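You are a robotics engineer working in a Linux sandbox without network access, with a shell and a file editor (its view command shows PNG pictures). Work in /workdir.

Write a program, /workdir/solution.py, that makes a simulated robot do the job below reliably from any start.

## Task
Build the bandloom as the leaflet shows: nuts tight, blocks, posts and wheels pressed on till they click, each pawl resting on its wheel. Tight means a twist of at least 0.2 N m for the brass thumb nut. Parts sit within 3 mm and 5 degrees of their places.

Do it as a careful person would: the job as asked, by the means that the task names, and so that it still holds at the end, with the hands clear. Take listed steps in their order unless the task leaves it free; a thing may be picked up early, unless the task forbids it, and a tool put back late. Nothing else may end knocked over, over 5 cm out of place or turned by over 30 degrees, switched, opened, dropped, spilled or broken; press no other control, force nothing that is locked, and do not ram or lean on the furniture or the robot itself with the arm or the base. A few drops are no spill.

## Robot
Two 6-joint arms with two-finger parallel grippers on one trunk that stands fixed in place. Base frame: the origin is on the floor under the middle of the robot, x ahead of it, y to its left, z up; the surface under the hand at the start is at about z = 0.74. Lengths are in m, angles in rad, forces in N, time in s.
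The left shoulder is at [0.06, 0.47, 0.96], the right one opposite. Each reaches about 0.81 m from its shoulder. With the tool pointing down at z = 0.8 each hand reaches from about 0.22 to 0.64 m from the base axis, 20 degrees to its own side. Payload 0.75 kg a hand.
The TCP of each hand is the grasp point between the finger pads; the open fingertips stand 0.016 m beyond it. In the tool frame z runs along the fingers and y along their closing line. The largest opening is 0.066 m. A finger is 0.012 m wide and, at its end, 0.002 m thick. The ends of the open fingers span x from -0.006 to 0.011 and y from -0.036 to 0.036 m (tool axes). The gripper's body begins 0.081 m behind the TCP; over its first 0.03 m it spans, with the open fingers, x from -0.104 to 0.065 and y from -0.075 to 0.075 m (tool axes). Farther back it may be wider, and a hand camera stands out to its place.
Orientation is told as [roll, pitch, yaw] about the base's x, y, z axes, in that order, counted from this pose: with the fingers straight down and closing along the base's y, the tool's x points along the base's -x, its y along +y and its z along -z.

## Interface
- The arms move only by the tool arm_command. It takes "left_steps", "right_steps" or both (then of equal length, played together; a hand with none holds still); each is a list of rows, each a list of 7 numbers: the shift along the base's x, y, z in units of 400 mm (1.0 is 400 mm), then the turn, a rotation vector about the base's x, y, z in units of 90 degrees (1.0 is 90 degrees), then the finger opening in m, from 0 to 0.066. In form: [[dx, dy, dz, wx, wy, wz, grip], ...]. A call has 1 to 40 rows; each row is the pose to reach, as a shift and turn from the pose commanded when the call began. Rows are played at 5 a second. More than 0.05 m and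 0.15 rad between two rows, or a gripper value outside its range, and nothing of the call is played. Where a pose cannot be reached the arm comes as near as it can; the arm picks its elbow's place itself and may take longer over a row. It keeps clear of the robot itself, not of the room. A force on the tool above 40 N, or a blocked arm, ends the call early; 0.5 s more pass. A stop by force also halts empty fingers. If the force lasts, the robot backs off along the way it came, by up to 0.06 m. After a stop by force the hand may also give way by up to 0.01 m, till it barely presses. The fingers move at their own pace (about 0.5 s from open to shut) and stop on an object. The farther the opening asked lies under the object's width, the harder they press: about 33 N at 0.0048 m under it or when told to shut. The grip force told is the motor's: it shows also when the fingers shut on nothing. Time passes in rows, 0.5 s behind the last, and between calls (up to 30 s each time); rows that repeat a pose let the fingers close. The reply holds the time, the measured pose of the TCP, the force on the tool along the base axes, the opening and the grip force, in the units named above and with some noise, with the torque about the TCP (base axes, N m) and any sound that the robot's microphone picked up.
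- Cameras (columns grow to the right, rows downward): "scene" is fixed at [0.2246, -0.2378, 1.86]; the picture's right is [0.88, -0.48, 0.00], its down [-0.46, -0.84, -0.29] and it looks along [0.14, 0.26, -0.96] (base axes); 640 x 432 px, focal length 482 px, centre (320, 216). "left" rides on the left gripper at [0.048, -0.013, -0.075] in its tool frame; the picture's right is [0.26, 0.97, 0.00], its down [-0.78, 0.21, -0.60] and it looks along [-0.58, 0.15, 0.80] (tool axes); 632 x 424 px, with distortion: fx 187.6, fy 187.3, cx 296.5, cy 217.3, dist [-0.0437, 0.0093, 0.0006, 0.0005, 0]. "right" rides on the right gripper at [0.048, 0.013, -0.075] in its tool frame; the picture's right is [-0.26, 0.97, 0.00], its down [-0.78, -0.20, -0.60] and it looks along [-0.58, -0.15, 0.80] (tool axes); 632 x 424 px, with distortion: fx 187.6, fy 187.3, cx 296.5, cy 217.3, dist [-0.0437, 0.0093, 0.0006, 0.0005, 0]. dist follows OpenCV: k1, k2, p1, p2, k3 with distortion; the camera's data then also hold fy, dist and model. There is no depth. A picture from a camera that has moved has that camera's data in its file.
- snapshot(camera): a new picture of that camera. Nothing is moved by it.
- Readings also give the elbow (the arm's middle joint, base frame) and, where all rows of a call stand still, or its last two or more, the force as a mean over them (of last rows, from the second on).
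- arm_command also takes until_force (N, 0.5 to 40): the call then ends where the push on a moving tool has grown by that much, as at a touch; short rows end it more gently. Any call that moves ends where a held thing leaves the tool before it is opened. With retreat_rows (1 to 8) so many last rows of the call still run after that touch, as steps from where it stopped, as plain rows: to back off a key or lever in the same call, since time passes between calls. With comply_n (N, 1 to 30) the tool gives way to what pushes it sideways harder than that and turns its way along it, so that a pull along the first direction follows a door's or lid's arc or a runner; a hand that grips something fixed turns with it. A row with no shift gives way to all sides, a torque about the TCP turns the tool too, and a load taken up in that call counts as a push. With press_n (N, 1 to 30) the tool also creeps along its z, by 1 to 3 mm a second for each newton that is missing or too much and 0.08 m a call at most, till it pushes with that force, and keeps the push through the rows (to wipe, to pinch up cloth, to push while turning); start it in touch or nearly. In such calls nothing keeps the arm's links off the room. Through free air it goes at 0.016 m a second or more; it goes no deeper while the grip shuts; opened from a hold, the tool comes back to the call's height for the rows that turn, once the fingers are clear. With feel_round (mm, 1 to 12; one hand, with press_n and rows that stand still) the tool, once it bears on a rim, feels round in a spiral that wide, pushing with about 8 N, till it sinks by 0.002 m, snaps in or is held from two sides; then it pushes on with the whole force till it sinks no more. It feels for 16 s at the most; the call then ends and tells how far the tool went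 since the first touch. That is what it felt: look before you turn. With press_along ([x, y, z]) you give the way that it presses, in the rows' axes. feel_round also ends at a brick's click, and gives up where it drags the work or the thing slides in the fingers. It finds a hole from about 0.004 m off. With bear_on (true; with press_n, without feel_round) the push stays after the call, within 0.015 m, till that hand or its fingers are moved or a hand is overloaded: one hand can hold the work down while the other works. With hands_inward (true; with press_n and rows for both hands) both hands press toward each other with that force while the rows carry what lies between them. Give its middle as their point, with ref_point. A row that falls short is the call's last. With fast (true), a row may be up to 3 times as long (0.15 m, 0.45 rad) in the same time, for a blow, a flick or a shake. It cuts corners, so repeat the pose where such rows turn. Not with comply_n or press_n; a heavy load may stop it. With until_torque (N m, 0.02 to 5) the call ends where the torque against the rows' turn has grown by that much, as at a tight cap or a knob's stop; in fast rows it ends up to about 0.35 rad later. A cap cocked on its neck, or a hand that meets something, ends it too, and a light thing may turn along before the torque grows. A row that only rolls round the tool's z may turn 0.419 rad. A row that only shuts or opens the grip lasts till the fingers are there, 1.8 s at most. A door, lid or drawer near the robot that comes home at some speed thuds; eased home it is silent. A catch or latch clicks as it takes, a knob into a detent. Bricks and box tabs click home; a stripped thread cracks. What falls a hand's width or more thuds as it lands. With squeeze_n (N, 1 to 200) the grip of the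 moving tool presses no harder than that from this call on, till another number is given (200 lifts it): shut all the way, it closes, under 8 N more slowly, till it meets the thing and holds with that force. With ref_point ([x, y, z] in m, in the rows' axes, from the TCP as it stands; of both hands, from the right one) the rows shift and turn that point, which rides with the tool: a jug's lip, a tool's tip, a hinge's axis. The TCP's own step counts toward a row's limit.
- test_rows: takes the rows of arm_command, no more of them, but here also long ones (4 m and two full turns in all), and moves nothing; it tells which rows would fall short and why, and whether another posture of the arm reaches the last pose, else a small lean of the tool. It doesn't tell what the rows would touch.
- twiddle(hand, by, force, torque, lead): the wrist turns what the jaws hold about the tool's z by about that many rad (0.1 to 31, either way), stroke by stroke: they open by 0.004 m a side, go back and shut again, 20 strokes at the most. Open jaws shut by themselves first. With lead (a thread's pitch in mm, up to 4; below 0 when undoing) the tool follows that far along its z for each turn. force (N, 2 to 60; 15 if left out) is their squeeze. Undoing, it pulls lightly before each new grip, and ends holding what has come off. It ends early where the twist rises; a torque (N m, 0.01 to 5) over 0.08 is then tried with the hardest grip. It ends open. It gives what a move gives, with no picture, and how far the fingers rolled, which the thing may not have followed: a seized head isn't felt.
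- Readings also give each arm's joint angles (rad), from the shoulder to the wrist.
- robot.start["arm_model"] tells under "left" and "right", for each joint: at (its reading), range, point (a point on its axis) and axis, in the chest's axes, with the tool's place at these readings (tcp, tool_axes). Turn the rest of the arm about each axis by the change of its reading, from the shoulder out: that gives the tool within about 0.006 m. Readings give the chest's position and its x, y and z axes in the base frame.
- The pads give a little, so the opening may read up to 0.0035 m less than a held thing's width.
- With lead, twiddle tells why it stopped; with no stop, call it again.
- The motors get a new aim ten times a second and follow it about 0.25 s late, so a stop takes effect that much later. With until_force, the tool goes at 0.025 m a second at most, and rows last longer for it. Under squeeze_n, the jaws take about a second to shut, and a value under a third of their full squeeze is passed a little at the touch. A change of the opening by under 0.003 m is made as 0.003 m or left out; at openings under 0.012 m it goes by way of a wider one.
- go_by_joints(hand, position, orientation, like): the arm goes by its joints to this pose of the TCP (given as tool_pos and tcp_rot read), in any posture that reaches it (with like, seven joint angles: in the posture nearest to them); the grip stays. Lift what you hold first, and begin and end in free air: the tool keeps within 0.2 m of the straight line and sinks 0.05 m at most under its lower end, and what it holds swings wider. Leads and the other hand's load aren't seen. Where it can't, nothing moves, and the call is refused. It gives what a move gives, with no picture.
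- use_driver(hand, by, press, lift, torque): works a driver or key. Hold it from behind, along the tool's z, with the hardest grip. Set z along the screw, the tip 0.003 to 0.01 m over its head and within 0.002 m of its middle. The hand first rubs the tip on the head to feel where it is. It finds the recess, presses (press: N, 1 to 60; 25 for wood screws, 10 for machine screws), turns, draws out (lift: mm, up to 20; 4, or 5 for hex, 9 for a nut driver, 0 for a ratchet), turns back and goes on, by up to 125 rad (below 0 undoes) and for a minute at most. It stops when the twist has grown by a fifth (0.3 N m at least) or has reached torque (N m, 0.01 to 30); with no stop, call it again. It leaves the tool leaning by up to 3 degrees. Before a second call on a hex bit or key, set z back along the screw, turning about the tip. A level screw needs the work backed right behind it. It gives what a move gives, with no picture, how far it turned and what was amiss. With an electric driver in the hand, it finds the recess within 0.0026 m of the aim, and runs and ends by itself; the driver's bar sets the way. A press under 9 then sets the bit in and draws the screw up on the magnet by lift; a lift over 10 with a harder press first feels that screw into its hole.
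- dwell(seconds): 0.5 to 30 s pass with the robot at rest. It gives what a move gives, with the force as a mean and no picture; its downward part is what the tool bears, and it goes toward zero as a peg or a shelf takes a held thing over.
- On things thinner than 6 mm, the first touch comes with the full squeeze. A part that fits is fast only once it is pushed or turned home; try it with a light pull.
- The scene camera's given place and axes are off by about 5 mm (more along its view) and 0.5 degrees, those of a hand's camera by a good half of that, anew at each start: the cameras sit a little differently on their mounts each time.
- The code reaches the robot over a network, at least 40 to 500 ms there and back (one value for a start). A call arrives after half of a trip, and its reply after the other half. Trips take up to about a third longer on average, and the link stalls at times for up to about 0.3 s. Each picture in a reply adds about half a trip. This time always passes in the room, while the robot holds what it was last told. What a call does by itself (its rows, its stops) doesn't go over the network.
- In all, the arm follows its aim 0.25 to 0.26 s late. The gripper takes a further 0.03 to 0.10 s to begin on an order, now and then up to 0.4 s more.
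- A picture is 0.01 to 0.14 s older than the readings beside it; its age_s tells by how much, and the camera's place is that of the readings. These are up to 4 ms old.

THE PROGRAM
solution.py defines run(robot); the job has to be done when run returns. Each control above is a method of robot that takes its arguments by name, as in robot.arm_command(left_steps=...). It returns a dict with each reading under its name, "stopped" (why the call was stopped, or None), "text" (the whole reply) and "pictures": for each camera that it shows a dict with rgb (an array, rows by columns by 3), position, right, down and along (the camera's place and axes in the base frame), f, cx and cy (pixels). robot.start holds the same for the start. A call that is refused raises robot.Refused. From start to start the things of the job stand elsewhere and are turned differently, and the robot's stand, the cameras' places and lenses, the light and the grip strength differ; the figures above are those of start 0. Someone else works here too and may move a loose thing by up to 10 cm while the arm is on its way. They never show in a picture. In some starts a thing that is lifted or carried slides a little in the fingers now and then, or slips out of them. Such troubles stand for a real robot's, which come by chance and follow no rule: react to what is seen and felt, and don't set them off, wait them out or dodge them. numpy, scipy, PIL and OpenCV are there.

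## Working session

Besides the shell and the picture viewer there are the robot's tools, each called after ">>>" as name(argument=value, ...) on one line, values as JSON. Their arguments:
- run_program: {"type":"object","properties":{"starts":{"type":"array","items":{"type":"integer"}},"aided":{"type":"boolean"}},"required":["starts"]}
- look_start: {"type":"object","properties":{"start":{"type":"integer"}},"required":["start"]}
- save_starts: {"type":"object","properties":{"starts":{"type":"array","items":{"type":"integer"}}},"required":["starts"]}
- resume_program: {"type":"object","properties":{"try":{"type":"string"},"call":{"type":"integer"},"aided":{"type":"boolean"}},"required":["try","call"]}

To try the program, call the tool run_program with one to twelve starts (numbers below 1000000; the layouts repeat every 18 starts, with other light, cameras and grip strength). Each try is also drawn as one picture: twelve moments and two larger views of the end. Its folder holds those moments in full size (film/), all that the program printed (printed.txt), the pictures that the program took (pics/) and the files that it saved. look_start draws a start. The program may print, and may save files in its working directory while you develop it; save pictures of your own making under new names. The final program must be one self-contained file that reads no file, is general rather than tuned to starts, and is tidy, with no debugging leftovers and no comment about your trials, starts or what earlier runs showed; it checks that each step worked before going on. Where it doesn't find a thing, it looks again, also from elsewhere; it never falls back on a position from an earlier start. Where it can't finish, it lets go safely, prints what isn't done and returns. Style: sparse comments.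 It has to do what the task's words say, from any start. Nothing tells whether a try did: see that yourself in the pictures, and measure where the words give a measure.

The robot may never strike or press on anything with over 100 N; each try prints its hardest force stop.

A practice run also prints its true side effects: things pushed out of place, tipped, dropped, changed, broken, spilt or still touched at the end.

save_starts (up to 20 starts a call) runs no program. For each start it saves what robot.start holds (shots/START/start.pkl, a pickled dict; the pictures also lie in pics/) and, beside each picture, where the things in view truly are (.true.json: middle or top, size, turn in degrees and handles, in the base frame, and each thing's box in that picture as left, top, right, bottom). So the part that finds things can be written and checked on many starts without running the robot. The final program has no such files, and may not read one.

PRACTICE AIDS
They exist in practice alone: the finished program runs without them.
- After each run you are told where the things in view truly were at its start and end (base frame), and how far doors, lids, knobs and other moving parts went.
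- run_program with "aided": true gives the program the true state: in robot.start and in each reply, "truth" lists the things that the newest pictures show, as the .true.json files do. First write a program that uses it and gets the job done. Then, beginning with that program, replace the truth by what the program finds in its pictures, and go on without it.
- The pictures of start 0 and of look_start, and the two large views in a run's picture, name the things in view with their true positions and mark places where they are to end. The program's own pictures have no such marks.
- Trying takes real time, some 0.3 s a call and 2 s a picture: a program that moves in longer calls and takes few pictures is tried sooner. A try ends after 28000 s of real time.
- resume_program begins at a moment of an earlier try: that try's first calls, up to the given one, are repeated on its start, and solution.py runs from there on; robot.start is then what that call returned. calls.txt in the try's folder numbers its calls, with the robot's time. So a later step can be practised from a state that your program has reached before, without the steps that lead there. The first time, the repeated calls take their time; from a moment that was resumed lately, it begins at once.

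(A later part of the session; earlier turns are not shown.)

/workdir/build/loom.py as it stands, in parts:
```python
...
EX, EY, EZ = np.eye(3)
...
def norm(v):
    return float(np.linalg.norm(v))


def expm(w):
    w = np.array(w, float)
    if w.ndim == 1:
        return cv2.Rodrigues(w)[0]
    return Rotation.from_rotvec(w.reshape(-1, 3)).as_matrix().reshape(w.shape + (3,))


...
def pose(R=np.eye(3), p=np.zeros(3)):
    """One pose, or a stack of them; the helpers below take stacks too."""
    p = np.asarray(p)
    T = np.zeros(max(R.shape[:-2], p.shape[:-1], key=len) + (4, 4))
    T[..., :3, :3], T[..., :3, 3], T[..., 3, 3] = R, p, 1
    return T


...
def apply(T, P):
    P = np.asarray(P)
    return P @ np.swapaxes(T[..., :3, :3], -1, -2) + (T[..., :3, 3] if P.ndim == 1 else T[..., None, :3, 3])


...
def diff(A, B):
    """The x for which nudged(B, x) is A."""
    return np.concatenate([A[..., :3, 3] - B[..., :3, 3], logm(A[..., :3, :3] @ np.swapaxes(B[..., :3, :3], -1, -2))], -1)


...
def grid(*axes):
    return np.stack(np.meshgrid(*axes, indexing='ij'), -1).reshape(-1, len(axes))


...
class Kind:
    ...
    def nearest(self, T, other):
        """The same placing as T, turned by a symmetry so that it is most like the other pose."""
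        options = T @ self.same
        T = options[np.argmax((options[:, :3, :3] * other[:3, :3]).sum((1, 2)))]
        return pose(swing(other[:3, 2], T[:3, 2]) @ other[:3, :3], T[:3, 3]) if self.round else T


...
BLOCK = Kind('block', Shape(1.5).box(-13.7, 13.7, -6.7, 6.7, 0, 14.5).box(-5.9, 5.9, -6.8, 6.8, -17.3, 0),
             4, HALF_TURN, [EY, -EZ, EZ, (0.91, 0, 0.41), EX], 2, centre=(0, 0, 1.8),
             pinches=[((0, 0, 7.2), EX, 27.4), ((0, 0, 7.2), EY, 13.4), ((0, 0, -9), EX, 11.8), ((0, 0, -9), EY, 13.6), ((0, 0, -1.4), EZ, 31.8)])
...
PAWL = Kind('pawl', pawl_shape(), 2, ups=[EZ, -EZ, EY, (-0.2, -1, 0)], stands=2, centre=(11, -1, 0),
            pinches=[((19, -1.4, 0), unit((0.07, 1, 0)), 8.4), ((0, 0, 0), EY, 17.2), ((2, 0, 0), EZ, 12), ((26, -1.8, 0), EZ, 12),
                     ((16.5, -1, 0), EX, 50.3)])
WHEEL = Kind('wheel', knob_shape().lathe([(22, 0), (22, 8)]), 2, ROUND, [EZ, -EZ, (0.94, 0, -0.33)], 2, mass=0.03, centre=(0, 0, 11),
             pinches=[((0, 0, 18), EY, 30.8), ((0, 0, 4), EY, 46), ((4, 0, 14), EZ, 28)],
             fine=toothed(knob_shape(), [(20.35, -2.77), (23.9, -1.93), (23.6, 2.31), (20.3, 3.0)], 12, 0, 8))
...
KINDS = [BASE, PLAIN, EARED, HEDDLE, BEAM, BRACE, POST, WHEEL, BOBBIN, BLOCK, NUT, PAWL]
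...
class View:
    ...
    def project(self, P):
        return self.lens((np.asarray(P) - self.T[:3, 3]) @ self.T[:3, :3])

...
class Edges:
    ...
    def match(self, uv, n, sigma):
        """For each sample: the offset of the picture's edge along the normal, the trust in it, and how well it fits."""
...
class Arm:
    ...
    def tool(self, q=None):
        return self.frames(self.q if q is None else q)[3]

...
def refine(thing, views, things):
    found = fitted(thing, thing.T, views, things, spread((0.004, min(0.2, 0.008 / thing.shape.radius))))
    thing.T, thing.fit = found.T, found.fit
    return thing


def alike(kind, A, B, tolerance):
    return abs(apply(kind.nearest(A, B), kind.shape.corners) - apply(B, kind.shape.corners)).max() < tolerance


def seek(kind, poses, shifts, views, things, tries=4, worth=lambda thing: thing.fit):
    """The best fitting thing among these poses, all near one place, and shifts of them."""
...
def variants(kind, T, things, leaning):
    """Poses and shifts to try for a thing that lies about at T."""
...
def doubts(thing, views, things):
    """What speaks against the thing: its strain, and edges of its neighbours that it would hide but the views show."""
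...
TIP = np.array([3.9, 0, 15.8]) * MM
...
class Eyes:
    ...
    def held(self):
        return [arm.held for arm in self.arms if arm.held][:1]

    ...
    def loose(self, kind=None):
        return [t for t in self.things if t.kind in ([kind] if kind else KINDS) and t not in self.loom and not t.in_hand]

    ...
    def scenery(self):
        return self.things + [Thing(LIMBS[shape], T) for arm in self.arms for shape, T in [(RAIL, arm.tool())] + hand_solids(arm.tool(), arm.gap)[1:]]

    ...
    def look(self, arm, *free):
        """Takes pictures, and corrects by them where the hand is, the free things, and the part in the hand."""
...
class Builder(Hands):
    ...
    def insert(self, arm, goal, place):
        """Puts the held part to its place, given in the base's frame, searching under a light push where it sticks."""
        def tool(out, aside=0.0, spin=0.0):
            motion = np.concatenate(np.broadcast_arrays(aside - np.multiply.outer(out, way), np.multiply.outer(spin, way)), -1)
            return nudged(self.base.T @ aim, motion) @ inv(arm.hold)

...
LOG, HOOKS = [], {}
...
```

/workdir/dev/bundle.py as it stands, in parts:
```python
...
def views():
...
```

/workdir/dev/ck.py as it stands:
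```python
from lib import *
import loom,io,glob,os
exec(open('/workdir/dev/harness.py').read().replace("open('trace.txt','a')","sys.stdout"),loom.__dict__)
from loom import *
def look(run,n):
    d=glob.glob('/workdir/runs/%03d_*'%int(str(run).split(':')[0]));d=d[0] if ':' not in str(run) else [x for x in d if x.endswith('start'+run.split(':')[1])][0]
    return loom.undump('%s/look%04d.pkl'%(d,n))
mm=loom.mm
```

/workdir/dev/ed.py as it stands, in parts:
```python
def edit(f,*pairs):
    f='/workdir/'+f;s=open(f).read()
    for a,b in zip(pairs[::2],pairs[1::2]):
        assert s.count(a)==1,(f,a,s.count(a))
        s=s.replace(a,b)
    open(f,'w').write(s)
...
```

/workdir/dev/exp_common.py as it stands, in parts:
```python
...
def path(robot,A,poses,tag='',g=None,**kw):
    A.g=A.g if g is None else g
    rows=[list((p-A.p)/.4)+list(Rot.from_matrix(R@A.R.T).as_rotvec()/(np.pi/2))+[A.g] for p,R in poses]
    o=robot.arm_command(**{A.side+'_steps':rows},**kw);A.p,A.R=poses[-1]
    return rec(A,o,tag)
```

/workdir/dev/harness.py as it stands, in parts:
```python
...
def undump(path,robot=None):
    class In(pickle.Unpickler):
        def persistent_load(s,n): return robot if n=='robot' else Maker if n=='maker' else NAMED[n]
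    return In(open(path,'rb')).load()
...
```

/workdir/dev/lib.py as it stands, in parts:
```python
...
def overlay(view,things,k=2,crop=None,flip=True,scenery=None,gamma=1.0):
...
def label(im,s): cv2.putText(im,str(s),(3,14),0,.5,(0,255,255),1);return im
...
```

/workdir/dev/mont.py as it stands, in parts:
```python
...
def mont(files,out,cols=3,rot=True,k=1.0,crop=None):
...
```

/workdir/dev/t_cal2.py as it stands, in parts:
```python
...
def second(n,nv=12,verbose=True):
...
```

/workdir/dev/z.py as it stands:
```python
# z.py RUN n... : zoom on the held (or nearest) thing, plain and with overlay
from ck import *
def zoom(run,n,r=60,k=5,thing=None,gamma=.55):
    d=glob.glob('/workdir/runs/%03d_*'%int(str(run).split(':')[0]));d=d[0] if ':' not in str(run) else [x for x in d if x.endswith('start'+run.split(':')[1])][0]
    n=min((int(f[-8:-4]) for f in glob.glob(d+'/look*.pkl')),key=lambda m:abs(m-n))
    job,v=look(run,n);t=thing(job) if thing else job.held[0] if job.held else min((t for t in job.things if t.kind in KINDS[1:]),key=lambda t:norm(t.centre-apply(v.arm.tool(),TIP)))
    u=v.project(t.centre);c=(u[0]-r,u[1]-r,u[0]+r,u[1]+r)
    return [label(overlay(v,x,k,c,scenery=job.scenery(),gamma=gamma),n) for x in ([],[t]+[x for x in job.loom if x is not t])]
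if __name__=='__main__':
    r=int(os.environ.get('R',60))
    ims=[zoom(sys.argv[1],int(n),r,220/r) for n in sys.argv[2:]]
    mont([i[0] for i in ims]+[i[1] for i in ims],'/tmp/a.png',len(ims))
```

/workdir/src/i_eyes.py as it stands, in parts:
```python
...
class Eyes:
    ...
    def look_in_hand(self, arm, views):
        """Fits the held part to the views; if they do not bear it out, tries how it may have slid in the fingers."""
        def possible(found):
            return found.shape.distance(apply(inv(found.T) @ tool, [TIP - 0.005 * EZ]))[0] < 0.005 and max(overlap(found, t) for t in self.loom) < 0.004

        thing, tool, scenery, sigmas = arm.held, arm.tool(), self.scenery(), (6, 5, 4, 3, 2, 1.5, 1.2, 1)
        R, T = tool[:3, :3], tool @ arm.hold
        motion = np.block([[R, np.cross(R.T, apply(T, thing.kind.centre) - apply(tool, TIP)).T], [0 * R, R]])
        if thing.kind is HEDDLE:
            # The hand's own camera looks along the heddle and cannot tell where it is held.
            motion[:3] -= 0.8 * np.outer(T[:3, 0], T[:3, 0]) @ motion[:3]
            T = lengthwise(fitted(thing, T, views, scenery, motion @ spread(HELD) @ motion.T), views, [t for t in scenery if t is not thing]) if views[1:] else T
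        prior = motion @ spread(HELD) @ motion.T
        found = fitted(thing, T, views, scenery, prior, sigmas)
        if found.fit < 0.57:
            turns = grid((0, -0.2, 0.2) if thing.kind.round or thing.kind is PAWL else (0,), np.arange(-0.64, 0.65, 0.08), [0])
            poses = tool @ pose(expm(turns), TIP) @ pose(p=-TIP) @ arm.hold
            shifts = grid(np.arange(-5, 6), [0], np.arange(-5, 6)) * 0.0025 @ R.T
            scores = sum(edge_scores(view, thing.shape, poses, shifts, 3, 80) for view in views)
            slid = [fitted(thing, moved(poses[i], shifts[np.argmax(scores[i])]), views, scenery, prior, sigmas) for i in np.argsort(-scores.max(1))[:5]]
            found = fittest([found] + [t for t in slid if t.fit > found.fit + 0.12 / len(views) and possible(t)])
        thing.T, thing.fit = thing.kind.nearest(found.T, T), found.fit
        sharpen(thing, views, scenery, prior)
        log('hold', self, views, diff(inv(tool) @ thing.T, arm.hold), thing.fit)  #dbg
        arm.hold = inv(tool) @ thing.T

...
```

View /tmp/a.png

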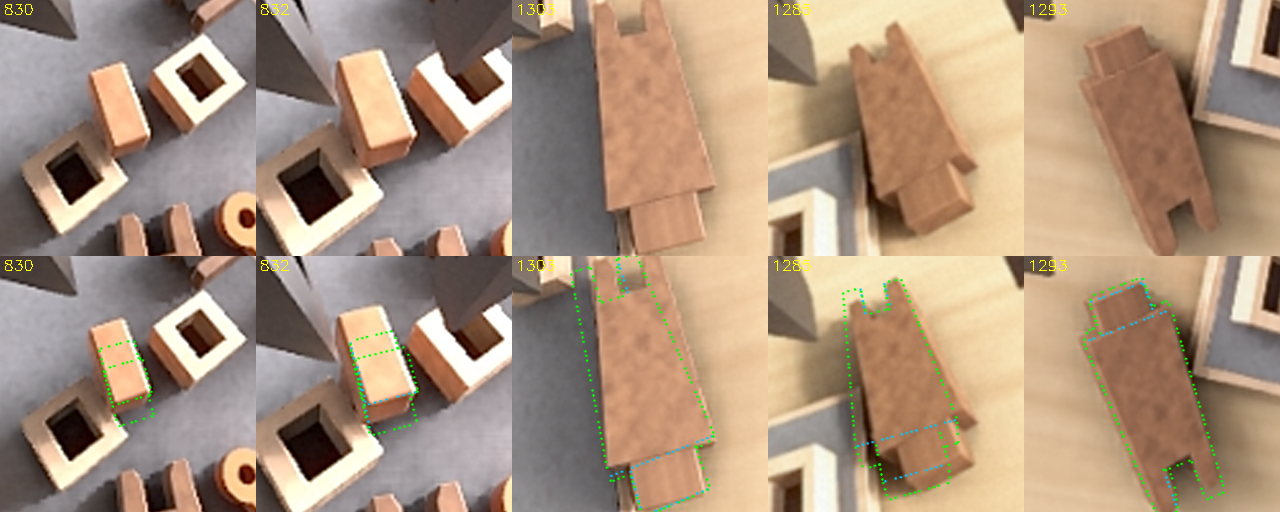

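```bash
cd /workdir; sed -n 33,378p src/f_find.py
```

```text
def best_views(views, thing, things, count):
    """The views that show the thing largest and clearest, with weights."""
    P = thing.shape.skin(thing.shape.radius / 2)
    P = apply(thing.T, P[::len(P) // 12 + 1] * 0.7 + thing.kind.centre * 0.3)
    rays = [P - v.T[:3, 3] for v in views]
    worth = np.array([np.minimum(v.f[0] / np.linalg.norm(ray, axis=1), 1300) * (unit(ray) @ v.T[:3, 2] > 0.4) * (0.5 - unit(ray)[:, 2]) * v.open_to(P)
                      for v, ray in zip(views, rays)])
    order = np.argsort(-worth.mean(1))[:2 * count]
    worth = np.array([worth[i] * views[i].open_to(P, in_front(views[i], thing, things)) for i in order])
    worth = worth.mean(1) * (worth > 0).mean(1)
    keep = [i for i in np.argsort(-worth)[:count] if worth[i] > 0]
    return [views[order[i]] for i in keep], worth[keep] / (worth[keep].sum() + 1e-9)


@functools.cache
def attitudes(kind, leaning, spacing):
    """Poses in which the kind lies on the level 0 with its centre over the origin: firmly, or in any way."""
    ups = list(kind.ups if leaning else kind.ups[:max(kind.stands, 1)])
    for tilt in (0.33, 0.66) if leaning and kind.shape.radius < 0.06 else ():
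        for up, a in itertools.product(kind.ups, np.arange(0, 2 * PI, 0.35 / tilt)):
            u = swing(EZ, up) @ expm([tilt * np.cos(a), tilt * np.sin(a), 0]) @ EZ
            if (kind.same[:, :3, :3] @ u @ np.transpose(ups)).max() < np.cos(0.25):
                ups.append(u)
    poses = []
    for u in ups:
        span = 2 * PI / np.sum(kind.same[:, :3, :3] @ u @ u > 0.9999)
        yaws = np.linspace(0, span, int(span * kind.shape.radius / spacing) + 1 if span > 1 else 1, endpoint=False)
        poses.append(kind.resting(u, yaws, np.zeros((len(yaws), 2)), 0.0))
    return np.concatenate(poses)


def rate(thing, views, things):
    """Notes how well the pictures bear out the thing's edges, from 0 to 1."""
    total, count = 0.0, 0.0
    for v in views:
        e = Edges(v, thing.shape, thing.T, in_front(v, thing, things), not thing.in_hand)
        if len(e) > 2:
            good = e.match(*e.place(thing.T)[1:3], 1.3)[2]
            total, count = total + good @ (1 + e.outline) / 2, count + np.sum(1 + e.outline) / 2
    thing.fit = total / (count + 8)
    return thing.fit


def orient(view, marks, scenery):
    """Fits a view that may be a centimetre off to the marks. Returns how well it fits; a long edge counts little more than a short one."""
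    def samples():
        edges = [(t, Edges(view, t.shape, t.T, in_front(view, t, scenery))) for t in marks]
        return [(e, *e.place(t.T)[:3], (1 + e.outline) / (np.bincount(e.line)[e.line] + 15)) for t, e in edges if len(e) > 2]

    start, shifts, options, shift = view.T, grid(*[np.arange(-5, 6) * 0.0025] * 3), [], np.zeros(3)
    scores = np.zeros(len(shifts))
    for _, P, _, n, w in samples():
        bins = np.round(np.arctan2(n[::3, 1], n[::3, 0]) * 12 / PI).astype(int) % 12
        scores += view.edge_map(3)[bins, view.cells(view.project(P[::3] - shifts[:, None]))] @ w[::3]
    for _ in range(4):
        view.T = moved(start, shift)
        adjust([(view, t) for t in marks], [[view]], spread((0.003, 0.01)), (4, 3, 2.5, 2, 1.5, 1.2), scenery)
        good, total = np.sum([(e.match(uv, n, 1.3)[2] @ w, w.sum()) for e, _, uv, n, w in samples()] + [(0, 1)], 0)
        options.append((good / total - (3 + 20 / total) * norm((view.T - start)[:3, 3]), view.T))
        scores[np.linalg.norm(shifts - shift, axis=1) < 0.004] = -np.inf
        shift = shifts[np.argmax(scores)]
    fit, view.T = max(options, key=lambda option: option[0])
    log('say', '  orient %.2f %.2f %.0f' % (options[0][0], fit, total), mm(diff(view.T, start)))  #dbg
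    return fit


def fitted(thing, T, views, things, prior, sigmas=(3, 2.5, 2, 2, 1.5, 1.2), shape=None):
    """A copy of the thing, fitted to the views from the pose T on."""
    trial, things = copy.copy(thing), [t for t in things if t is not thing]
    trial.T, trial.shape = T, shape or thing.shape
    adjust([(v, trial) for v in views], [[trial]], prior, sigmas, things)
    rate(trial, views, things)
    return trial


def fittest(things):
    return max(things, key=lambda t: t.fit)


def lengthwise(thing, views, things):
    """A long thing's pose, shifted along it to where its ends and notches fit best."""
    def score(T):
        total = 0.0
        for v, screen in zip(views, screens):
            e = Edges(v, thing.shape, T, screen, not thing.in_hand)
            if len(e) > 2:
                _, uv, n, G = e.place(T)
                total += (e.match(uv, n, 1.3)[2] - 0.35) @ (np.minimum(0.002 * abs(G @ T[:3, k]), 1) * (1 + e.outline) / 2)
        return total

    k, steps = np.argmax(thing.shape.hi - thing.shape.lo), np.arange(-9, 10) * 0.0015
    poses, screens = moved(thing.T, np.outer(steps, thing.T[:3, k])), [in_front(v, thing, things) for v in views]
    scores = np.array([score(T) for T in poses]) - (0.8 + 100 * abs(steps)) * (steps != 0)
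    log('say', '  lengthwise', mm(steps[np.argmax(scores)]), '%.1f %.1f' % (scores[9], scores.max()))  #dbg
    return poses[np.argmax(scores)]


def sharpen(thing, views, things, prior):
    """Fits a toothed part anew, with its teeth."""
    for _ in range(2 if thing.kind.fine else 0):
        best = fittest(fitted(thing, T, views, things, prior, (3, 2.5, 2, 1.5, 1.2, 1), thing.kind.fine) for T in thing.T @ PHASES)
        thing.T, thing.fit = thing.kind.nearest(best.T, thing.T), best.fit


def refine(thing, views, things):
    found = fitted(thing, thing.T, views, things, spread((0.004, min(0.2, 0.008 / thing.shape.radius))))
    thing.T, thing.fit = found.T, found.fit
    return thing


def alike(kind, A, B, tolerance):
    return abs(apply(kind.nearest(A, B), kind.shape.corners) - apply(B, kind.shape.corners)).max() < tolerance


def seek(kind, poses, shifts, views, things, tries=4, worth=lambda thing: thing.fit):
    """The best fitting thing among these poses, all near one place, and shifts of them."""
    views, weights = best_views(views, Thing(kind, poses[0]), things, 5)
    if not views:
        return None
    scores = sum(w * edge_scores(v, kind.shape, poses, shifts, 2, 40 + int(250 * kind.shape.radius)) for v, w in zip(views, weights))
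    tried, found = [], []
    for i in np.argsort(-scores.max(1))[:12 * tries]:
        T = moved(poses[i], shifts[np.argmax(scores[i])])
        if len(found) < tries and not any(alike(kind, T, U, 0.006) for U in tried):
            found.append(refine(Thing(kind, T), views, things))
            tried += [T, found[-1].T]
    return max(found, key=worth)


def seek_near(thing, views, things, marks, least):
    """A list with the thing in it, if the views show it shifted or tilted a little, a pawl swung round, or a nut overturned."""
    def worth(found):
        return found.fit - doubts(found, views, things)

    kind, rng = thing.kind, np.random.default_rng(0)
    x = rng.normal(0, np.repeat([0.007 + kind.shape.radius / 8, min(0.25, 0.015 / kind.shape.radius)], 3), (2500, 6))
    x[:, 5] *= 8 if kind is PAWL else 1
    x *= rng.random(x.shape) < np.linspace(0, 0.7, len(x))[:, None]
    poses = thing.T @ nudged(np.eye(4), np.r_[x[:1], x[x.any(1)]])
    if kind is NUT:
        poses = np.r_[poses, poses @ turn(EX, PI)]
    found = seek(kind, poses, box_of(0.003, 0.003, (-0.003, 0, 0.003)), views, things, 8, worth)
    if found:
        prior = spread(*[(0.0015, 0.006)] * len(views), (0.003, 0.003 / kind.shape.radius))
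        adjust(list(itertools.product(views, marks + [found])), [[v] for v in views] + [[found]], prior, (3, 2.5, 2, 1.5, 1.2, 1), things + [found])
        rate(found, best_views(views, found, things, 5)[0], things)
    log('say', '  near', found and '%.2f %.2f' % (found.fit, worth(found)), found and mm(diff(found.T, thing.T), 0))  #dbg
    return [found] if found and worth(found) > least else []


def box_of(reach, step, heights=(0,)):
    across = np.arange(-reach, reach + step / 2, step)
    return grid(across, across, heights)


def rested(kind, T, things):
    """The pose near T in which the thing lies lowest on the table, the mat and the base."""
    centre, P = apply(T, kind.centre), apply(T, kind.shape.skin(kind.shape.radius / 8))
    P = P[P[:, 2] < P[:, 2].min() + 0.02]
    A = np.c_[np.ones(len(P)), (P - centre)[:, 1], (centre - P)[:, 0]]
    rise, a, b = linprog((1, 0, 0), -A, P[:, 2] - level_at(things, P), bounds=[(None, None)] + [(-0.3, 0.3)] * 2).x
    return nudged(pose(p=centre), np.array([0, 0, rise, a, b, 0])) @ pose(p=-centre) @ T


def grey_of(view, things):
    """The mat's tones in this view, or as its camera last saw them."""
    mat, eye = things[0], view.arm or view
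    P = apply(mat.T, grid(np.arange(-8, 9), np.arange(-21, 22), [0]) * 0.02)
    P = P[view.open_to(P, [t.solid for t in things[1:]]) & (unit(P - view.T[:3, 3]) @ view.T[:3, 2] > 0.4)]
    if len(P) > 20:
        eye.grey = np.median(tones(sample(view.rgb, view.project(P))), 0)
    return getattr(eye, 'grey', np.array([0, 0, 4.7]))


def colours(tone):
    """Two maps from tones that are relative to the mat's: red less yellow, and black."""
    warmth, green, light = np.moveaxis(tone, -1, 0)
    rose = green - 0.36 * warmth
    red = np.minimum(rose / 0.09 + 2.8 * (warmth - 0.45).clip(0), (warmth + 0.5 * light - 0.17) / 0.28)
    yellow = np.minimum(-rose / 0.09 - 0.35, (warmth - 0.33) / 0.22)
    return np.dstack([red.clip(0, 1) - yellow.clip(0, 1), (-light - warmth.clip(0)).clip(-1, 1)])


class Relief:
    """What the views agree on at each height over a part of the table: level edges (two layers), redness and darkness."""

    def __init__(self, views, things, lo, hi, top=0.09):
        self.lo, self.things = np.array(lo), things
        self.size = X, Y = (np.ceil((hi - self.lo) / (4 * CELL)) * 4).astype(int)
        ground = np.float32(grid(np.arange(X), np.arange(Y), [0]) * CELL + np.r_[lo, 0]).reshape(X, Y, 3)
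        level = np.float32(level_at(things, ground))
        ground = cv2.resize(ground, (Y // 4, X // 4), interpolation=cv2.INTER_AREA)
        sums = np.zeros((int(top / LAYER) + 1, 5, X, Y), np.float32)
        for v in views:
            picture = cv2.GaussianBlur(v.rgb.astype(np.float32), (0, 0), 0.8)
            hues, picture = colours(tones(picture) - grey_of(v, things)), np.sqrt(picture + 12) * 16
            for k, layer in enumerate(sums):
                ground[..., 2] = MAT + k * LAYER
                ray, (uv, flow) = ground - v.T[:3, 3], v.flow(ground.astype(float))
                far = np.linalg.norm(ray, axis=-1)
                w = v.open_to(ground.reshape(-1, 3)).reshape(far.shape) * (ray @ v.T[:3, 2] > 0.4 * far)
                w = w * np.minimum(v.f[0] / far, 900) * (ray[..., 2] / far) ** 2
                uv, flow, w = (cv2.resize(np.float32(x), (Y, X)) for x in (uv, flow[..., 2, :], w))
                uv += flow * (level - np.float32(MAT))[..., None]
                seen, hue = (cv2.remap(np.float32(x), uv, None, cv2.INTER_LINEAR) for x in (picture, hues))
                gx, gy = cv2.Sobel(seen, -1, 0, 1, scale=1 / 8), cv2.Sobel(seen, -1, 1, 0, scale=1 / 8)
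                a, b, c = (cv2.transform(x, np.full((1, 3), 1 / 3)) for x in (gx * gx, gy * gy, gx * gy))
                s = w * strength(0.6 * np.sqrt(a + b)) / (a + b + 1e-6)
                layer += [(b - a) * s, -2 * c * s, w * hue[..., 0], w * hue[..., 1], w]
        self.maps = sums[:, :4] / (sums[:, 4:] + 100)
        for layer in self.maps:
            layer[:2] = [cv2.GaussianBlur(x, (0, 0), 0.6) - cv2.blur(x, (13, 13)) for x in layer[:2]]
        for t in things:
            self.erase(t)

    def cells(self, P):
        return np.round(np.c_[P[:, :2] - self.lo, P[:, 2] - level_at(self.things, P)] / (CELL, CELL, LAYER)).astype(int)

    def erase(self, thing):
        """Takes a known thing's edges and colour out of the maps."""
        c = (self.cells(apply(thing.T, thing.shape.P))[:, None] + grid(*[(-1, 0, 1)] * 3)).reshape(-1, 3)
        x, y, z = c[((c >= 0) & (c < np.r_[self.size, len(self.maps)])).all(1)].T
        self.maps[z, :2, x, y] *= 0.2
        if thing.kind in KINDS + [LEAFLET]:
            mask = np.zeros(self.size, np.uint8)
            for hull in thing.shape.hulls:
                cv2.fillConvexPoly(mask, cv2.convexHull(np.int32(self.cells(apply(thing.T, hull))[:, 1::-1])), 1)
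            self.maps[:max(z, default=0) + 2, 0 if thing.kind is LEAFLET else 2:] *= 1 - cv2.dilate(mask, np.ones((3, 3)))

    def taps(self, kind, T, tint=1):
        """Where the maps should show the kind at the pose T: rows of x, y, height, map and weight."""
        s, (colour, weight, _) = kind.shape, LOOKS[kind]
        P, t = apply(T, s.P), s.T @ T[:3, :3].T
        total = np.cumsum(s.length * s.exposed * (abs(t[:, 2]) < 0.4) * np.where(np.maximum(s.N1 @ T[2, :3], s.N2 @ T[2, :3]) > 0.3, 1, 0.3))
        n = 24 + int(300 * s.radius)
        i = np.searchsorted(total, (np.arange(n) + 0.5) / n * total[-1])
        rows = [np.c_[P[i], np.full(n, k), w / n] for k, w in enumerate((t[i, 0] ** 2 - t[i, 1] ** 2, 2 * t[i, 0] * t[i, 1]))]
        Q = apply(T, s.skin(min(0.004, s.radius / 6)))
        Q = Q[np.argsort(-Q[:, 2])]
        spot, first = np.unique(np.round(Q[:, :2] / CELL), axis=0, return_index=True)
        around = (spot[:, None] + 2 * np.array([(1, 0), (-1, 0), (0, 1), (0, -1)])).reshape(-1, 2)
        around = around[~np.isin(around @ (1000, 1), spot @ (1000, 1))]
        for R, w in ((Q[first] * (1, 1, 0.8), tint * weight), (np.c_[around * CELL, np.full(len(around), 0.005)], -0.5 * tint * weight)):
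            R = R[np.linspace(0, len(R) - 1, n).astype(int)]
            rows.append(np.c_[R, np.full(n, colour), np.full(n, w / n)])
        return np.concatenate(rows)

    def support(self, thing):
        """How well the maps bear the thing out."""
        origin = thing.centre * (1, 1, 0) + level_at(self.things, thing.centre) * EZ
        rows = self.taps(thing.kind, moved(thing.T, -origin))
        x, y, z = np.round((rows[:, :3] + np.r_[origin[:2] - self.lo, 0]) / (CELL, CELL, LAYER)).astype(int).clip(0, np.r_[self.size, len(self.maps)] - 1).T
        return self.maps[z, rows[:, 3].astype(int), x, y] @ rows[:, 4]

    def places(self, kind, count, tint, toppled):
        """The poses of rest at which the maps show the kind best."""
        poses, (X, Y), n = attitudes(kind, toppled, 0.007), self.size, int(1.3 * kind.shape.radius / CELL) + 4
        maps = np.pad(self.maps, ((0, 0), (0, 0), (n, n), (n, n)))
        best, which = np.full((X, Y), -1, np.float32), np.zeros((X, Y), int)
        for k, T in enumerate(poses):
            score, rows = np.zeros((X, Y), np.float32), self.taps(kind, T, tint)
            for (x, y, z, m), w in zip(np.round(rows[:, :4] / (CELL, CELL, LAYER, 1)).astype(int), rows[:, 4]):
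                score = cv2.scaleAdd(maps[min(z, len(maps) - 1), m, n + x:n + x + X, n + y:n + y + Y], w, score)
            which[score > best], best = k, np.maximum(best, score)
        for _ in range(count):
            i, j = best_of(best)
            xy = self.lo + CELL * np.array([i, j])
            yield moved(poses[which[i, j]], np.r_[xy, level_at(self.things, xy)])
            best[max(i - 4, 0):i + 5, max(j - 4, 0):j + 5] = -1


def variants(kind, T, things, leaning):
    """Poses and shifts to try for a thing that lies about at T."""
    centre = apply(T, kind.centre)
    if kind.shape.radius < 0.06:
        poses = moved(attitudes(kind, leaning, 0.005), centre * (1, 1, 0) + level_at(things, centre) * EZ)
        return poses, box_of(0.007, 0.0035, (-0.006, 0, 0.005, 0.01) if leaning else (-0.005, 0, 0.005))
    middle = pose(p=apply(T, kind.shape.middle))
    turns = turn(EZ, grid((0, PI) if len(kind.same) == 1 else (0,), (0, -0.025, 0.025)).sum(1))
    poses = [rested(kind, U, things) for U in middle @ turns @ inv(middle) @ T]
    rolls = expm(np.multiply.outer((0, -0.07, 0.07) + (-0.15, 0.15) * leaning, T[:3, 0]))
    poses = np.concatenate([pose(rolls @ U[:3, :3], U[:3, 3]) for U in poses])
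    return poses, grid(np.arange(-3, 4) * 0.004, np.arange(-4, 5) * 0.003, (-0.004, 0, 0.004)) @ turn(EZ, heading(T[:3, 0]))[:3, :3].T


def strain(thing, things):
    """How far the thing floats, or reaches into others."""
    P = apply(thing.T, thing.shape.skin(max(0.004, thing.shape.radius / 12)))
    depths = [overlap(thing, t) + 0.01 * (t.kind is thing.kind and norm(t.centre - thing.centre) < 0.008) for t in things if t is not thing and t.kind is not SHEET]
    return abs(max([(level_at(things, P) - P[:, 2]).max()] + depths))


def doubts(thing, views, things):
    """What speaks against the thing: its strain, and edges of its neighbours that it would hide but the views show."""
    others, back, good = [t for t in things if t is not thing], inv(thing.T), np.zeros(0)
    near = [t for t in others if thing.kind is not HEDDLE and t.kind is not SHEET and overlap(thing, t) > -0.01]
    for t, v in itertools.product(near, near and best_views(views, thing, others, 5)[0]):
        e = Edges(v, t.shape, t.T, in_front(v, t, others))
        if len(e) > 2:
            P, uv, n, _ = e.place(t.T)
            good = np.r_[good, e.match(uv, n, 1.3)[2][thing.shape.hides(apply(back, P), apply(back, v.T[:3, 3]), -0.001)]]
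    return max(good.sum() / (len(good) + 10) - 0.3, 0) + 30 * max(strain(thing, things) - 0.0025, 0)


def find(kinds, views, things, lo, hi, doubt=0.3, duds=()):
    """Adds to the things those of these kinds that they lack, as far as the views show them between two corners.

    duds are places where a find has come to nothing before.
    """
    def lacking(kind):
        return kind.count - sum(t.kind is kind for t in things)

    def judge(thing):
        clash = max(overlap(thing, t) for t in things if t.kind in KINDS) > 0.0035
        clash += 0.1 * sum(norm(thing.centre - p) < 0.012 for p in duds)
        thing.merit = thing.fit + relief.support(thing) - doubts(thing, views, things) - clash - LOOKS[thing.kind][2]
        log('option', thing.kind.name, thing.T, thing.fit, relief.support(thing), thing.merit)  #dbg
        return thing

    def accept(least):
        while options and max(t.merit for t in options) > least:
            thing = max(options, key=lambda t: t.merit)
            options.remove(thing)
            if lacking(thing.kind) > 0 and judge(thing).merit > least:
                things.append(thing)
                relief.erase(thing)

    relief, tried = Relief(views, things, lo, hi), set()
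    holders = [(kind, (things[0].T @ T).reshape(-1, 4, 4)) for kind in kinds for T in HOLDERS.get(kind, ()) if lacking(kind) > 0]
    options = [seek(kind, T, box_of(0.003 * (1 + 4 * (kind.shape.radius > 0.06)), 0.003), views, things, len(T))
               for kind, T in holders if ((lo < T[0, :2, 3]) & (hi > T[0, :2, 3])).all()]
    options = [judge(t) for t in options if t]
    accept(0)
    for leaning, extra, tint, least in ((False, 2, 1, 0.1), (True, 2, 1, 0), (True, 5, 1, -0.1), (True, 5, 0.15, -0.3))[:2 + 2 * (doubt > 0)]:
        for group in ((HEDDLE, BEAM, BRACE, PLAIN, EARED), (WHEEL, NUT, BOBBIN), (POST, BLOCK, PAWL)):
            for kind, toppled in itertools.product(group, (False, True)):
                if kind not in kinds or lacking(kind) <= 0 or toppled and not (leaning and kind in (BRACE, *SIDES)):
                    continue
                for T in relief.places(kind, lacking(kind) + extra * (1 + kind.round), tint, toppled):
                    key = (kind, leaning) + tuple(T.round(4).ravel())
                    thing = key not in tried and seek(kind, *variants(kind, T, things, leaning), views, things, 2 + leaning)
                    tried.add(key)
                    if thing and kind in SIDES:
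                        thing = fittest(refine(Thing(side, thing.T), best_views(views, thing, things, 6)[0], things) for side in SIDES)
                    options += [judge(thing)] if thing else []
            accept(max(least, -doubt))
```

```bash
cd /workdir/dev; cat > t_b.py <<'E'
from z import *
ims=[]
for spec in sys.argv[1:]:
    run,s,n,*w=spec.split(':')
    job,v=look(run+':'+s,int(n));t=job.held[0]
    if w: v=v.second[0]
    u=v.project(t.centre);r=26*.001*v.f[0]/norm(t.centre-v.T[:3,3])*1.2;r=int(r);c=(u[0]-r,u[1]-r,u[0]+r,u[1]+r)
    ims.append([cv2.resize(label(overlay(v,x,128/r,c,scenery=job.scenery(),gamma=.7),n),(256,256)) for x in ([],[t])])
mont([i[0] for i in ims]+[i[1] for i in ims],'/tmp/a.png',len(ims))
E
python t_b.py 55:79:840 55:79:846 55:79:856 55:79:861:w 55:79:1015:w
```

```text
(no output)
```

View /tmp/a.png

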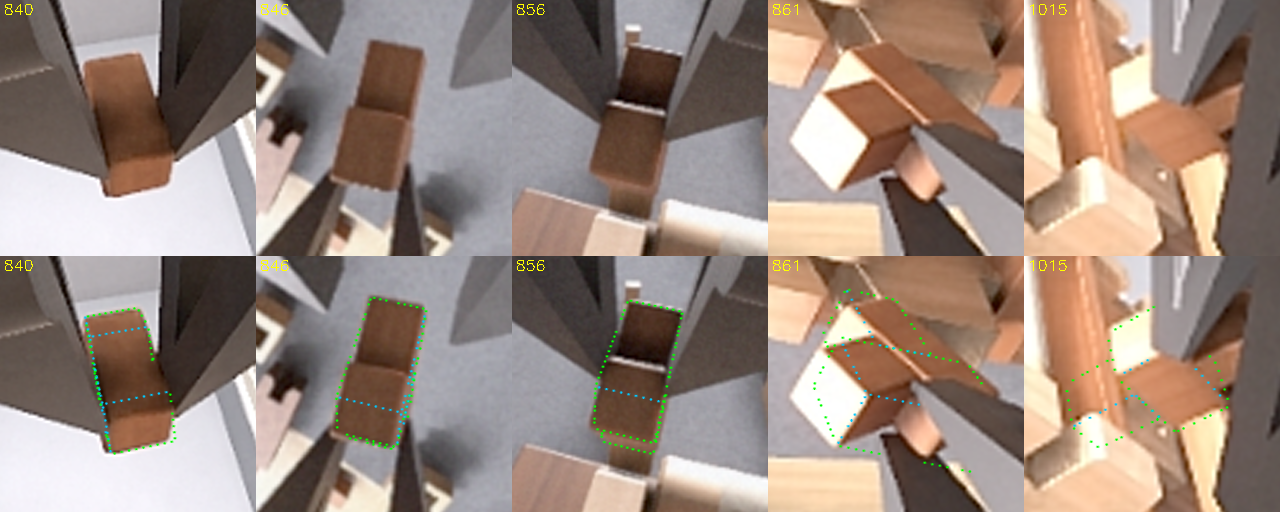

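```bash
cd /workdir/dev; sed -n 1,60p ck.py | cut -c1-200; cat > t_alt.py <<'E'
from ck import *
import re,time
ims=[]
for spec in sys.argv[1:]:
    run,s,n=spec.split(':');n=int(n)
    job,v=look(run+':'+s,n)
    try: _,v0=look(run+':'+s,n-2);views=[v,v0]
    except Exception: views=[v]
    t=min(job.loose(),key=lambda t:norm(t.centre-apply(v.arm.tool(),TIP+.035*EZ)))
    others=[x for x in job.scenery() if x is not t];t0=time.process_time()
    worth=lambda f:f.fit-doubts(f,views,[x for x in job.things if x is not t])
    now=refine(copy.copy(t),views,others)
    f=seek(t.kind,*variants(t.kind,t.T,job.things,True),views,others,8,worth)
    same=alike(t.kind,f.T,now.T,.005)
    print(spec,t.kind.name,'%.2f now %.2f/%.2f alt %.2f/%.2f'%(t.fit,now.fit,worth(now),f.fit,worth(f)),'same' if same else 'OTHER','up',t.T[2,:3].round(1),f.T[2,:3].round(1),'%.1fs'%(time.process_time()-t0),flush=True)
    if not same and worth(f)>worth(now):
        u=v.project(t.centre);r=int(30*.001*v.f[0]/norm(t.centre-v.T[:3,3]));c=(u[0]-r,u[1]-r,u[0]+r,u[1]+r)
        ims.append([cv2.resize(label(overlay(v,x,80/r,c,scenery=others,gamma=.7),s+':%d'%n),(160,160)) for x in ([],[now],[f])])
if ims: mont([i[k] for k in range(3) for i in ims],'/tmp/a.png',len(ims))
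E
ls -d ../runs/04[5-7]* | wc -l; ls ../runs/046_start51/look* | wc -l;  timeout 500 python t_alt.py 55:79:832 55:79:1158 55:104:815 50:65:816 50:74:866 50:81:833 50:82:772 50:82:944 50:86:935 47:61:1031 47:62:709 47:64:1287 47:64:1310 47:64:1356 47:64:1403 47:71:838 47:75:1111 46:50:1088 46:51:848 46:51:907 46:51:1049 46:53:966 46:55:847 2>&1 | cut -c1-150
```

```text
from lib import *
import loom,io,glob,os
exec(open('/workdir/dev/harness.py').read().replace("open('trace.txt','a')","sys.stdout"),loom.__dict__)
from loom import *
def look(run,n):
    d=glob.glob('/workdir/runs/%03d_*'%int(str(run).split(':')[0]));d=d[0] if ':' not in str(run) else [x for x in d if x.endswith('start'+run.split(':')[1])][0]
    return loom.undump('%s/look%04d.pkl'%(d,n))
mm=loom.mm
30
149
55:79:832 block 0.45 now 0.56/0.51 alt 0.67/0.67 OTHER up [ 0.2  0.1 -1. ] [-0.  -0.2  1. ] 0.7s
55:79:1158 block 0.51 now 0.65/0.44 alt 0.53/0.44 OTHER up [-0.   1.  -0.3] [-0.2 -0.4  0.9] 0.6s
55:104:815 block 0.50 now 0.58/0.46 alt 0.58/0.48 OTHER up [ 0.1  1.  -0. ] [-0.1  1.   0.1] 0.6s
50:65:816 block 0.51 now 0.58/0.58 alt 0.54/0.49 OTHER up [ 0.   1.  -0.3] [ 0.9 -0.3  0.2] 0.6s
50:74:866 block 0.52 now 0.60/0.46 alt 0.67/0.55 OTHER up [ 0.  1. -0.] [ 0.  1. -0.] 0.5s
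50:81:833 block 0.53 now 0.62/0.62 alt 0.70/0.66 OTHER up [-0.  -0.1  1. ] [ 0.1 -0.3  0.9] 0.6s
50:82:772 block 0.51 now 0.61/0.53 alt 0.61/0.54 same up [ 0.1  1.  -0. ] [0.1 1.  0. ] 0.6s
50:82:944 block 0.44 now 0.59/0.38 alt 0.59/0.59 OTHER up [ 0.3  1.  -0. ] [ 0.  0. -1.] 0.6s
50:86:935 block 0.52 now 0.63/0.56 alt 0.63/0.57 same up [0. 1. 0.] [ 0.1  1.  -0. ] 0.6s
47:61:1031 block 0.57 now 0.61/0.61 alt 0.61/0.61 same up [-0.  1. -0.] [-0.1  1.  -0. ] 0.6s
47:62:709 block 0.56 now 0.60/0.60 alt 0.58/0.58 same up [ 0.   0.9 -0.4] [ 0.   1.  -0.2] 0.6s
47:64:1287 block 0.50 now 0.54/0.37 alt 0.57/0.39 OTHER up [0.6 0.2 0.8] [0.  0.2 1. ] 0.7s
47:64:1310 block 0.45 now 0.60/0.32 alt 0.58/0.28 OTHER up [0.5 0.2 0.8] [ 0.9  0.2 -0.3] 0.6s
47:64:1356 block 0.50 now 0.48/0.08 alt 0.57/0.22 OTHER up [0.4 0.2 0.9] [ 0.1 -0.2  1. ] 0.7s
47:64:1403 block 0.53 now 0.61/0.28 alt 0.59/0.25 OTHER up [0.7 0.1 0.7] [ 0.8 -0.2  0.6] 0.7s
47:71:838 block 0.54 now 0.61/0.61 alt 0.60/0.60 same up [0.1 1.  0. ] [-0.3  1.   0.1] 0.6s
47:75:1111 block 0.52 now 0.58/0.58 alt 0.58/0.58 same up [-0. -0.  1.] [0. 0. 1.] 0.5s
46:50:1088 block 0.53 now 0.58/0.50 alt 0.59/0.54 same up [0. 1. 0.] [ 0.  1. -0.] 0.7s
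46:51:848 block 0.45 now 0.55/0.29 alt 0.62/0.62 OTHER up [0.3 0.9 0.2] [0. 1. 0.] 0.6s
46:51:907 block 0.50 now 0.57/0.31 alt 0.54/0.42 OTHER up [-0.  1.  0.] [ 0.3  0.9 -0.2] 0.6s
46:51:1049 block 0.46 now 0.49/0.21 alt 0.52/0.35 OTHER up [ 0.4 -0.2  0.9] [ 0.7 -0.2  0.7] 0.7s
46:53:966 block 0.47 now 0.54/0.47 alt 0.54/0.49 same up [0.1 1.  0.1] [0.1 1.  0.1] 0.5s
46:55:847 block 0.49 now 0.52/0.52 alt 0.52/0.52 same up [ 0. -1. -0.] [-0.  1. -0.] 0.6s
```

View /tmp/a.png

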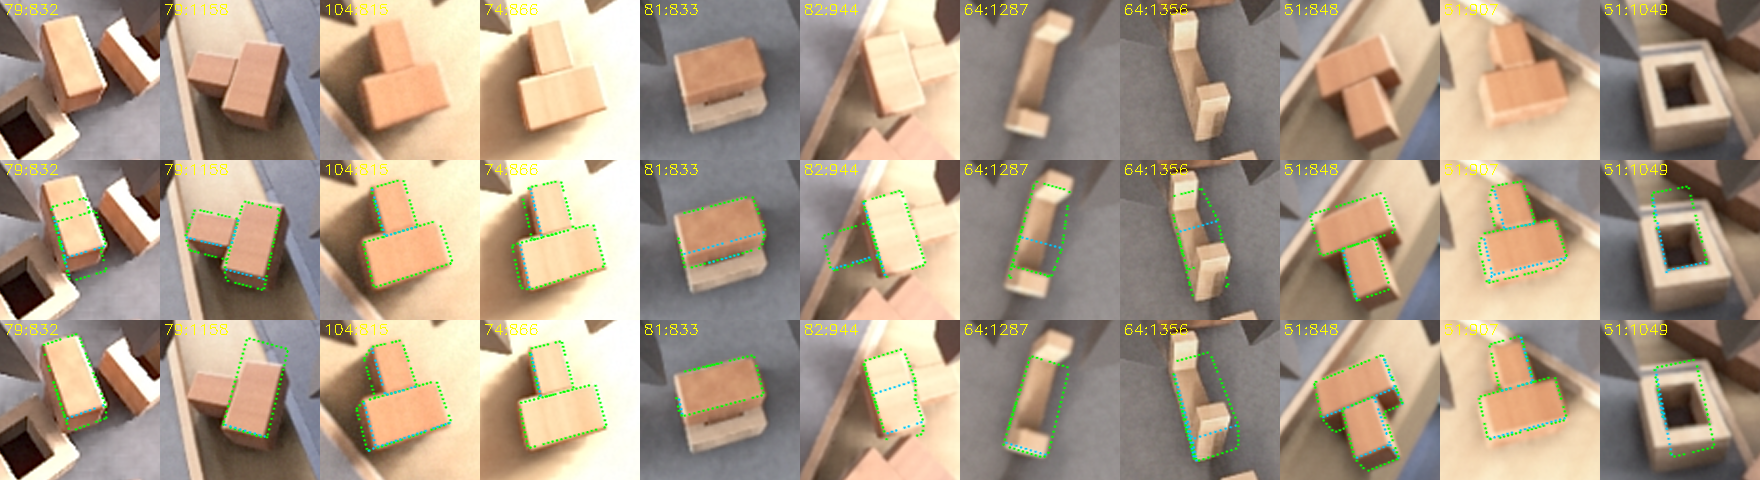

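```bash
cd /workdir; sed -n 1,19p src/f_find.py; grep -n "class Thing" -A16 src/*.py | cut -c1-170; python - <<'E'
import sys; sys.path.insert(0,'dev')
from ed import *
edit('src/i_eyes.py',"""            turns = grid((0, -0.2, 0.2) if thing.kind.round or thing.kind is PAWL else (0,), np.arange(-0.64, 0.65, 0.08), [0])
            poses = tool @ pose(expm(turns), TIP) @ pose(p=-TIP) @ arm.hold
""","""            rolls = (0, -0.2, 0.2) if thing.kind.round or thing.kind is PAWL else (0,)
            # Seen from the gripper alone, a block looks much the same whichever way its tongue points.
            reach, pivot = (39, apply(arm.hold, thing.kind.centre)) if thing.kind is BLOCK and views[1:] else (8, TIP)
            poses = tool @ pose(expm(grid(rolls, np.arange(-reach, reach + 1) * 0.08, [0])), pivot) @ pose(p=-pivot) @ arm.hold
""")
E
python build.py dev/x_j.py; cd dev; cat > t_flip.py <<'E'
from ck import *
import re,time
loom.HOOKS['hold']=lambda *a:0
ims=[];count=0
for f in sorted(glob.glob('/workdir/runs/0[45][05-7]_start*/trace.txt')):
    d=os.path.dirname(f);run=d.split('/')[-1]
    if int(run[:3])<46: continue
    kind=None;done=0
    for l in open(f):
        m=re.match(r'\[(\d+)\] plan (\D+) \d',l)
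        if m: kind=m[2];done=0
        m=re.match(r'\[(\d+)\]   hold .* fit (\S+) (\S+) (\S+)',l)
        if m and kind=='block' and not done:
            done=1;count+=1
            if float(m[2])>=.57: continue
            job,v=loom.undump(d+'/look%04d.pkl'%int(m[1]));arm=next(a for a in job.arms if a.held);t=arm.held;H=arm.hold;views=[v]+v.second
            t0=time.process_time();job.look_in_hand(arm,views);turned=norm(diff(t.kind.nearest(arm.hold,H),H)[3:])
            print(run[1:3],run[9:],m[1],m[2],'-> %.2f'%t.fit,'turned %.2f'%turned if turned>.15 else '','%.1fs'%(time.process_time()-t0),end=' | ',flush=True)
print(count)
E
timeout 550 python t_flip.py
```

```text
# ---------------------------------------------------------------- finding parts

CELL, LAYER = 0.003, 0.007


def level_at(things, xy):
    """The height of the table, the mat, the base or a flange on it at these places."""
    xy = np.asarray(xy)[..., :2]
    z = np.full(xy.shape[:-1], TABLE)
    for t in things:
        flange = t.kind in SIDES and not t.in_hand and t.T[2, 2] > 0.999 and t.T[2, 3] > MAT + 0.01
        if flange or t.kind in (SHEET, PLATE, BASE):
            p, (lo, hi) = (xy - t.T[:2, 3]) @ t.T[:2, :2], FLANGE if flange else (t.shape.lo[:2], t.shape.hi[:2])
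            z = np.where(((p > lo) & (p < hi)).all(-1), np.maximum(t.T[2, 3] + 0.0096 * flange, z), z)
    return z


src/c_see.py:185:class Thing:
src/c_see.py-186-    def __init__(self, kind, T):
src/c_see.py-187-        self.kind, self.shape, self.T = kind, kind.shape, T
src/c_see.py-188-        self.in_hand, self.lost, self.fit, self.merit = False, False, 1.0, 1.0
src/c_see.py-189-
src/c_see.py-190-    @property
src/c_see.py-191-    def centre(self):
src/c_see.py-192-        return apply(self.T, self.kind.centre)
src/c_see.py-193-
src/c_see.py-194-    @property
src/c_see.py-195-    def solid(self):
src/c_see.py-196-        return self.shape, self.T
src/c_see.py-197-
src/c_see.py-198-
src/c_see.py-199-def in_front(view, thing, things):
src/c_see.py-200-    """The solids that may hide a part of the thing."""
src/c_see.py-201-    others = [t for t in things if t is not thing and t.kind is not SHEET]
47 64 1052 0.55 -> 0.55  0.4s | 55 79 861 0.50 -> 0.73 turned 2.03 0.3s | 55 79 1015 0.52 -> 0.52  0.3s | 172
```

```bash
cd /workdir/dev; cat > t_again.py <<'E'
from ck import *
import re,time,collections
loom.HOOKS['hold']=lambda *a:0
S=collections.defaultdict(list);F=collections.defaultdict(list)
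for f in sorted(glob.glob('/workdir/runs/0[45][05-7]_start*/trace.txt')):
    d=os.path.dirname(f);run=d.split('/')[-1]
    if int(run[:3])<47 : continue
    kind=None;done=0
    for l in open(f):
        m=re.match(r'\[(\d+)\] plan (\D+) \d',l)
        if m: kind=m[2];done=0
        m=re.match(r'\[(\d+)\]   in (.*)',l)
        if m:
            x=np.array(m[2].split(),float)/1e3;K=next(k for k in KINDS if k.name==kind)
            S[kind].append(1e3*K.shape.radius*norm(x[[3,5]] if K in (WHEEL,PAWL) else x[3:5]))
        m=re.match(r'\[(\d+)\]   hold .* fit (\S+) (\S+) (\S+)',l)
        if m and not done:
            done=1;F[kind].append(float(m[2]))
            if float(m[2])>=.57 or kind not in ('beam','brace','plain side','eared side'): continue
            job,v=loom.undump(d+'/look%04d.pkl'%int(m[1]));arm=next(a for a in job.arms if a.held);t=arm.held;H=arm.hold;views=[v]+v.second
            job.look_in_hand(arm,views)
            print(run[1:3],run[9:],m[1],kind,m[2],m[3],m[4],'-> %.2f'%t.fit,mm(diff(t.kind.nearest(arm.hold,H),H)),flush=True)
for k in S: print(k,'sag',np.percentile(S[k],[50,90,100]).round(1),'stereo fit',np.percentile(F[k] or [0],[0,5,50]).round(2))
E
timeout 550 python t_again.py
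```

```text
55 93 867 beam 0.51 0.65 0.35 -> 0.51 -1.1 0.0 -0.5 -2.4 -46.0 9.4
plain side sag [1.  2.1 3.4] stereo fit [0.61 0.64 0.7 ]
eared side sag [0.9 2.1 3.4] stereo fit [0.6  0.61 0.68]
nut sag [0.3 0.7 4.5] stereo fit [0.61 0.63 0.67]
brace sag [0.9 1.9 5.1] stereo fit [0.58 0.64 0.73]
beam sag [0.6 1.4 3.7] stereo fit [0.51 0.64 0.69]
block sag [0.5 1.  1.7] stereo fit [0.5  0.59 0.65]
wheel sag [0.3 0.6 1.2] stereo fit [0.51 0.59 0.67]
pawl sag [0.3 0.6 1.1] stereo fit [0.56 0.62 0.7 ]
post sag [0.4 1.2 1.8] stereo fit [0.54 0.59 0.65]
bobbin sag [0.5 1.7 2. ] stereo fit [0.61 0.63 0.7 ]
heddle sag [0.8 2.  7.9] stereo fit [0.55 0.57 0.67]
```

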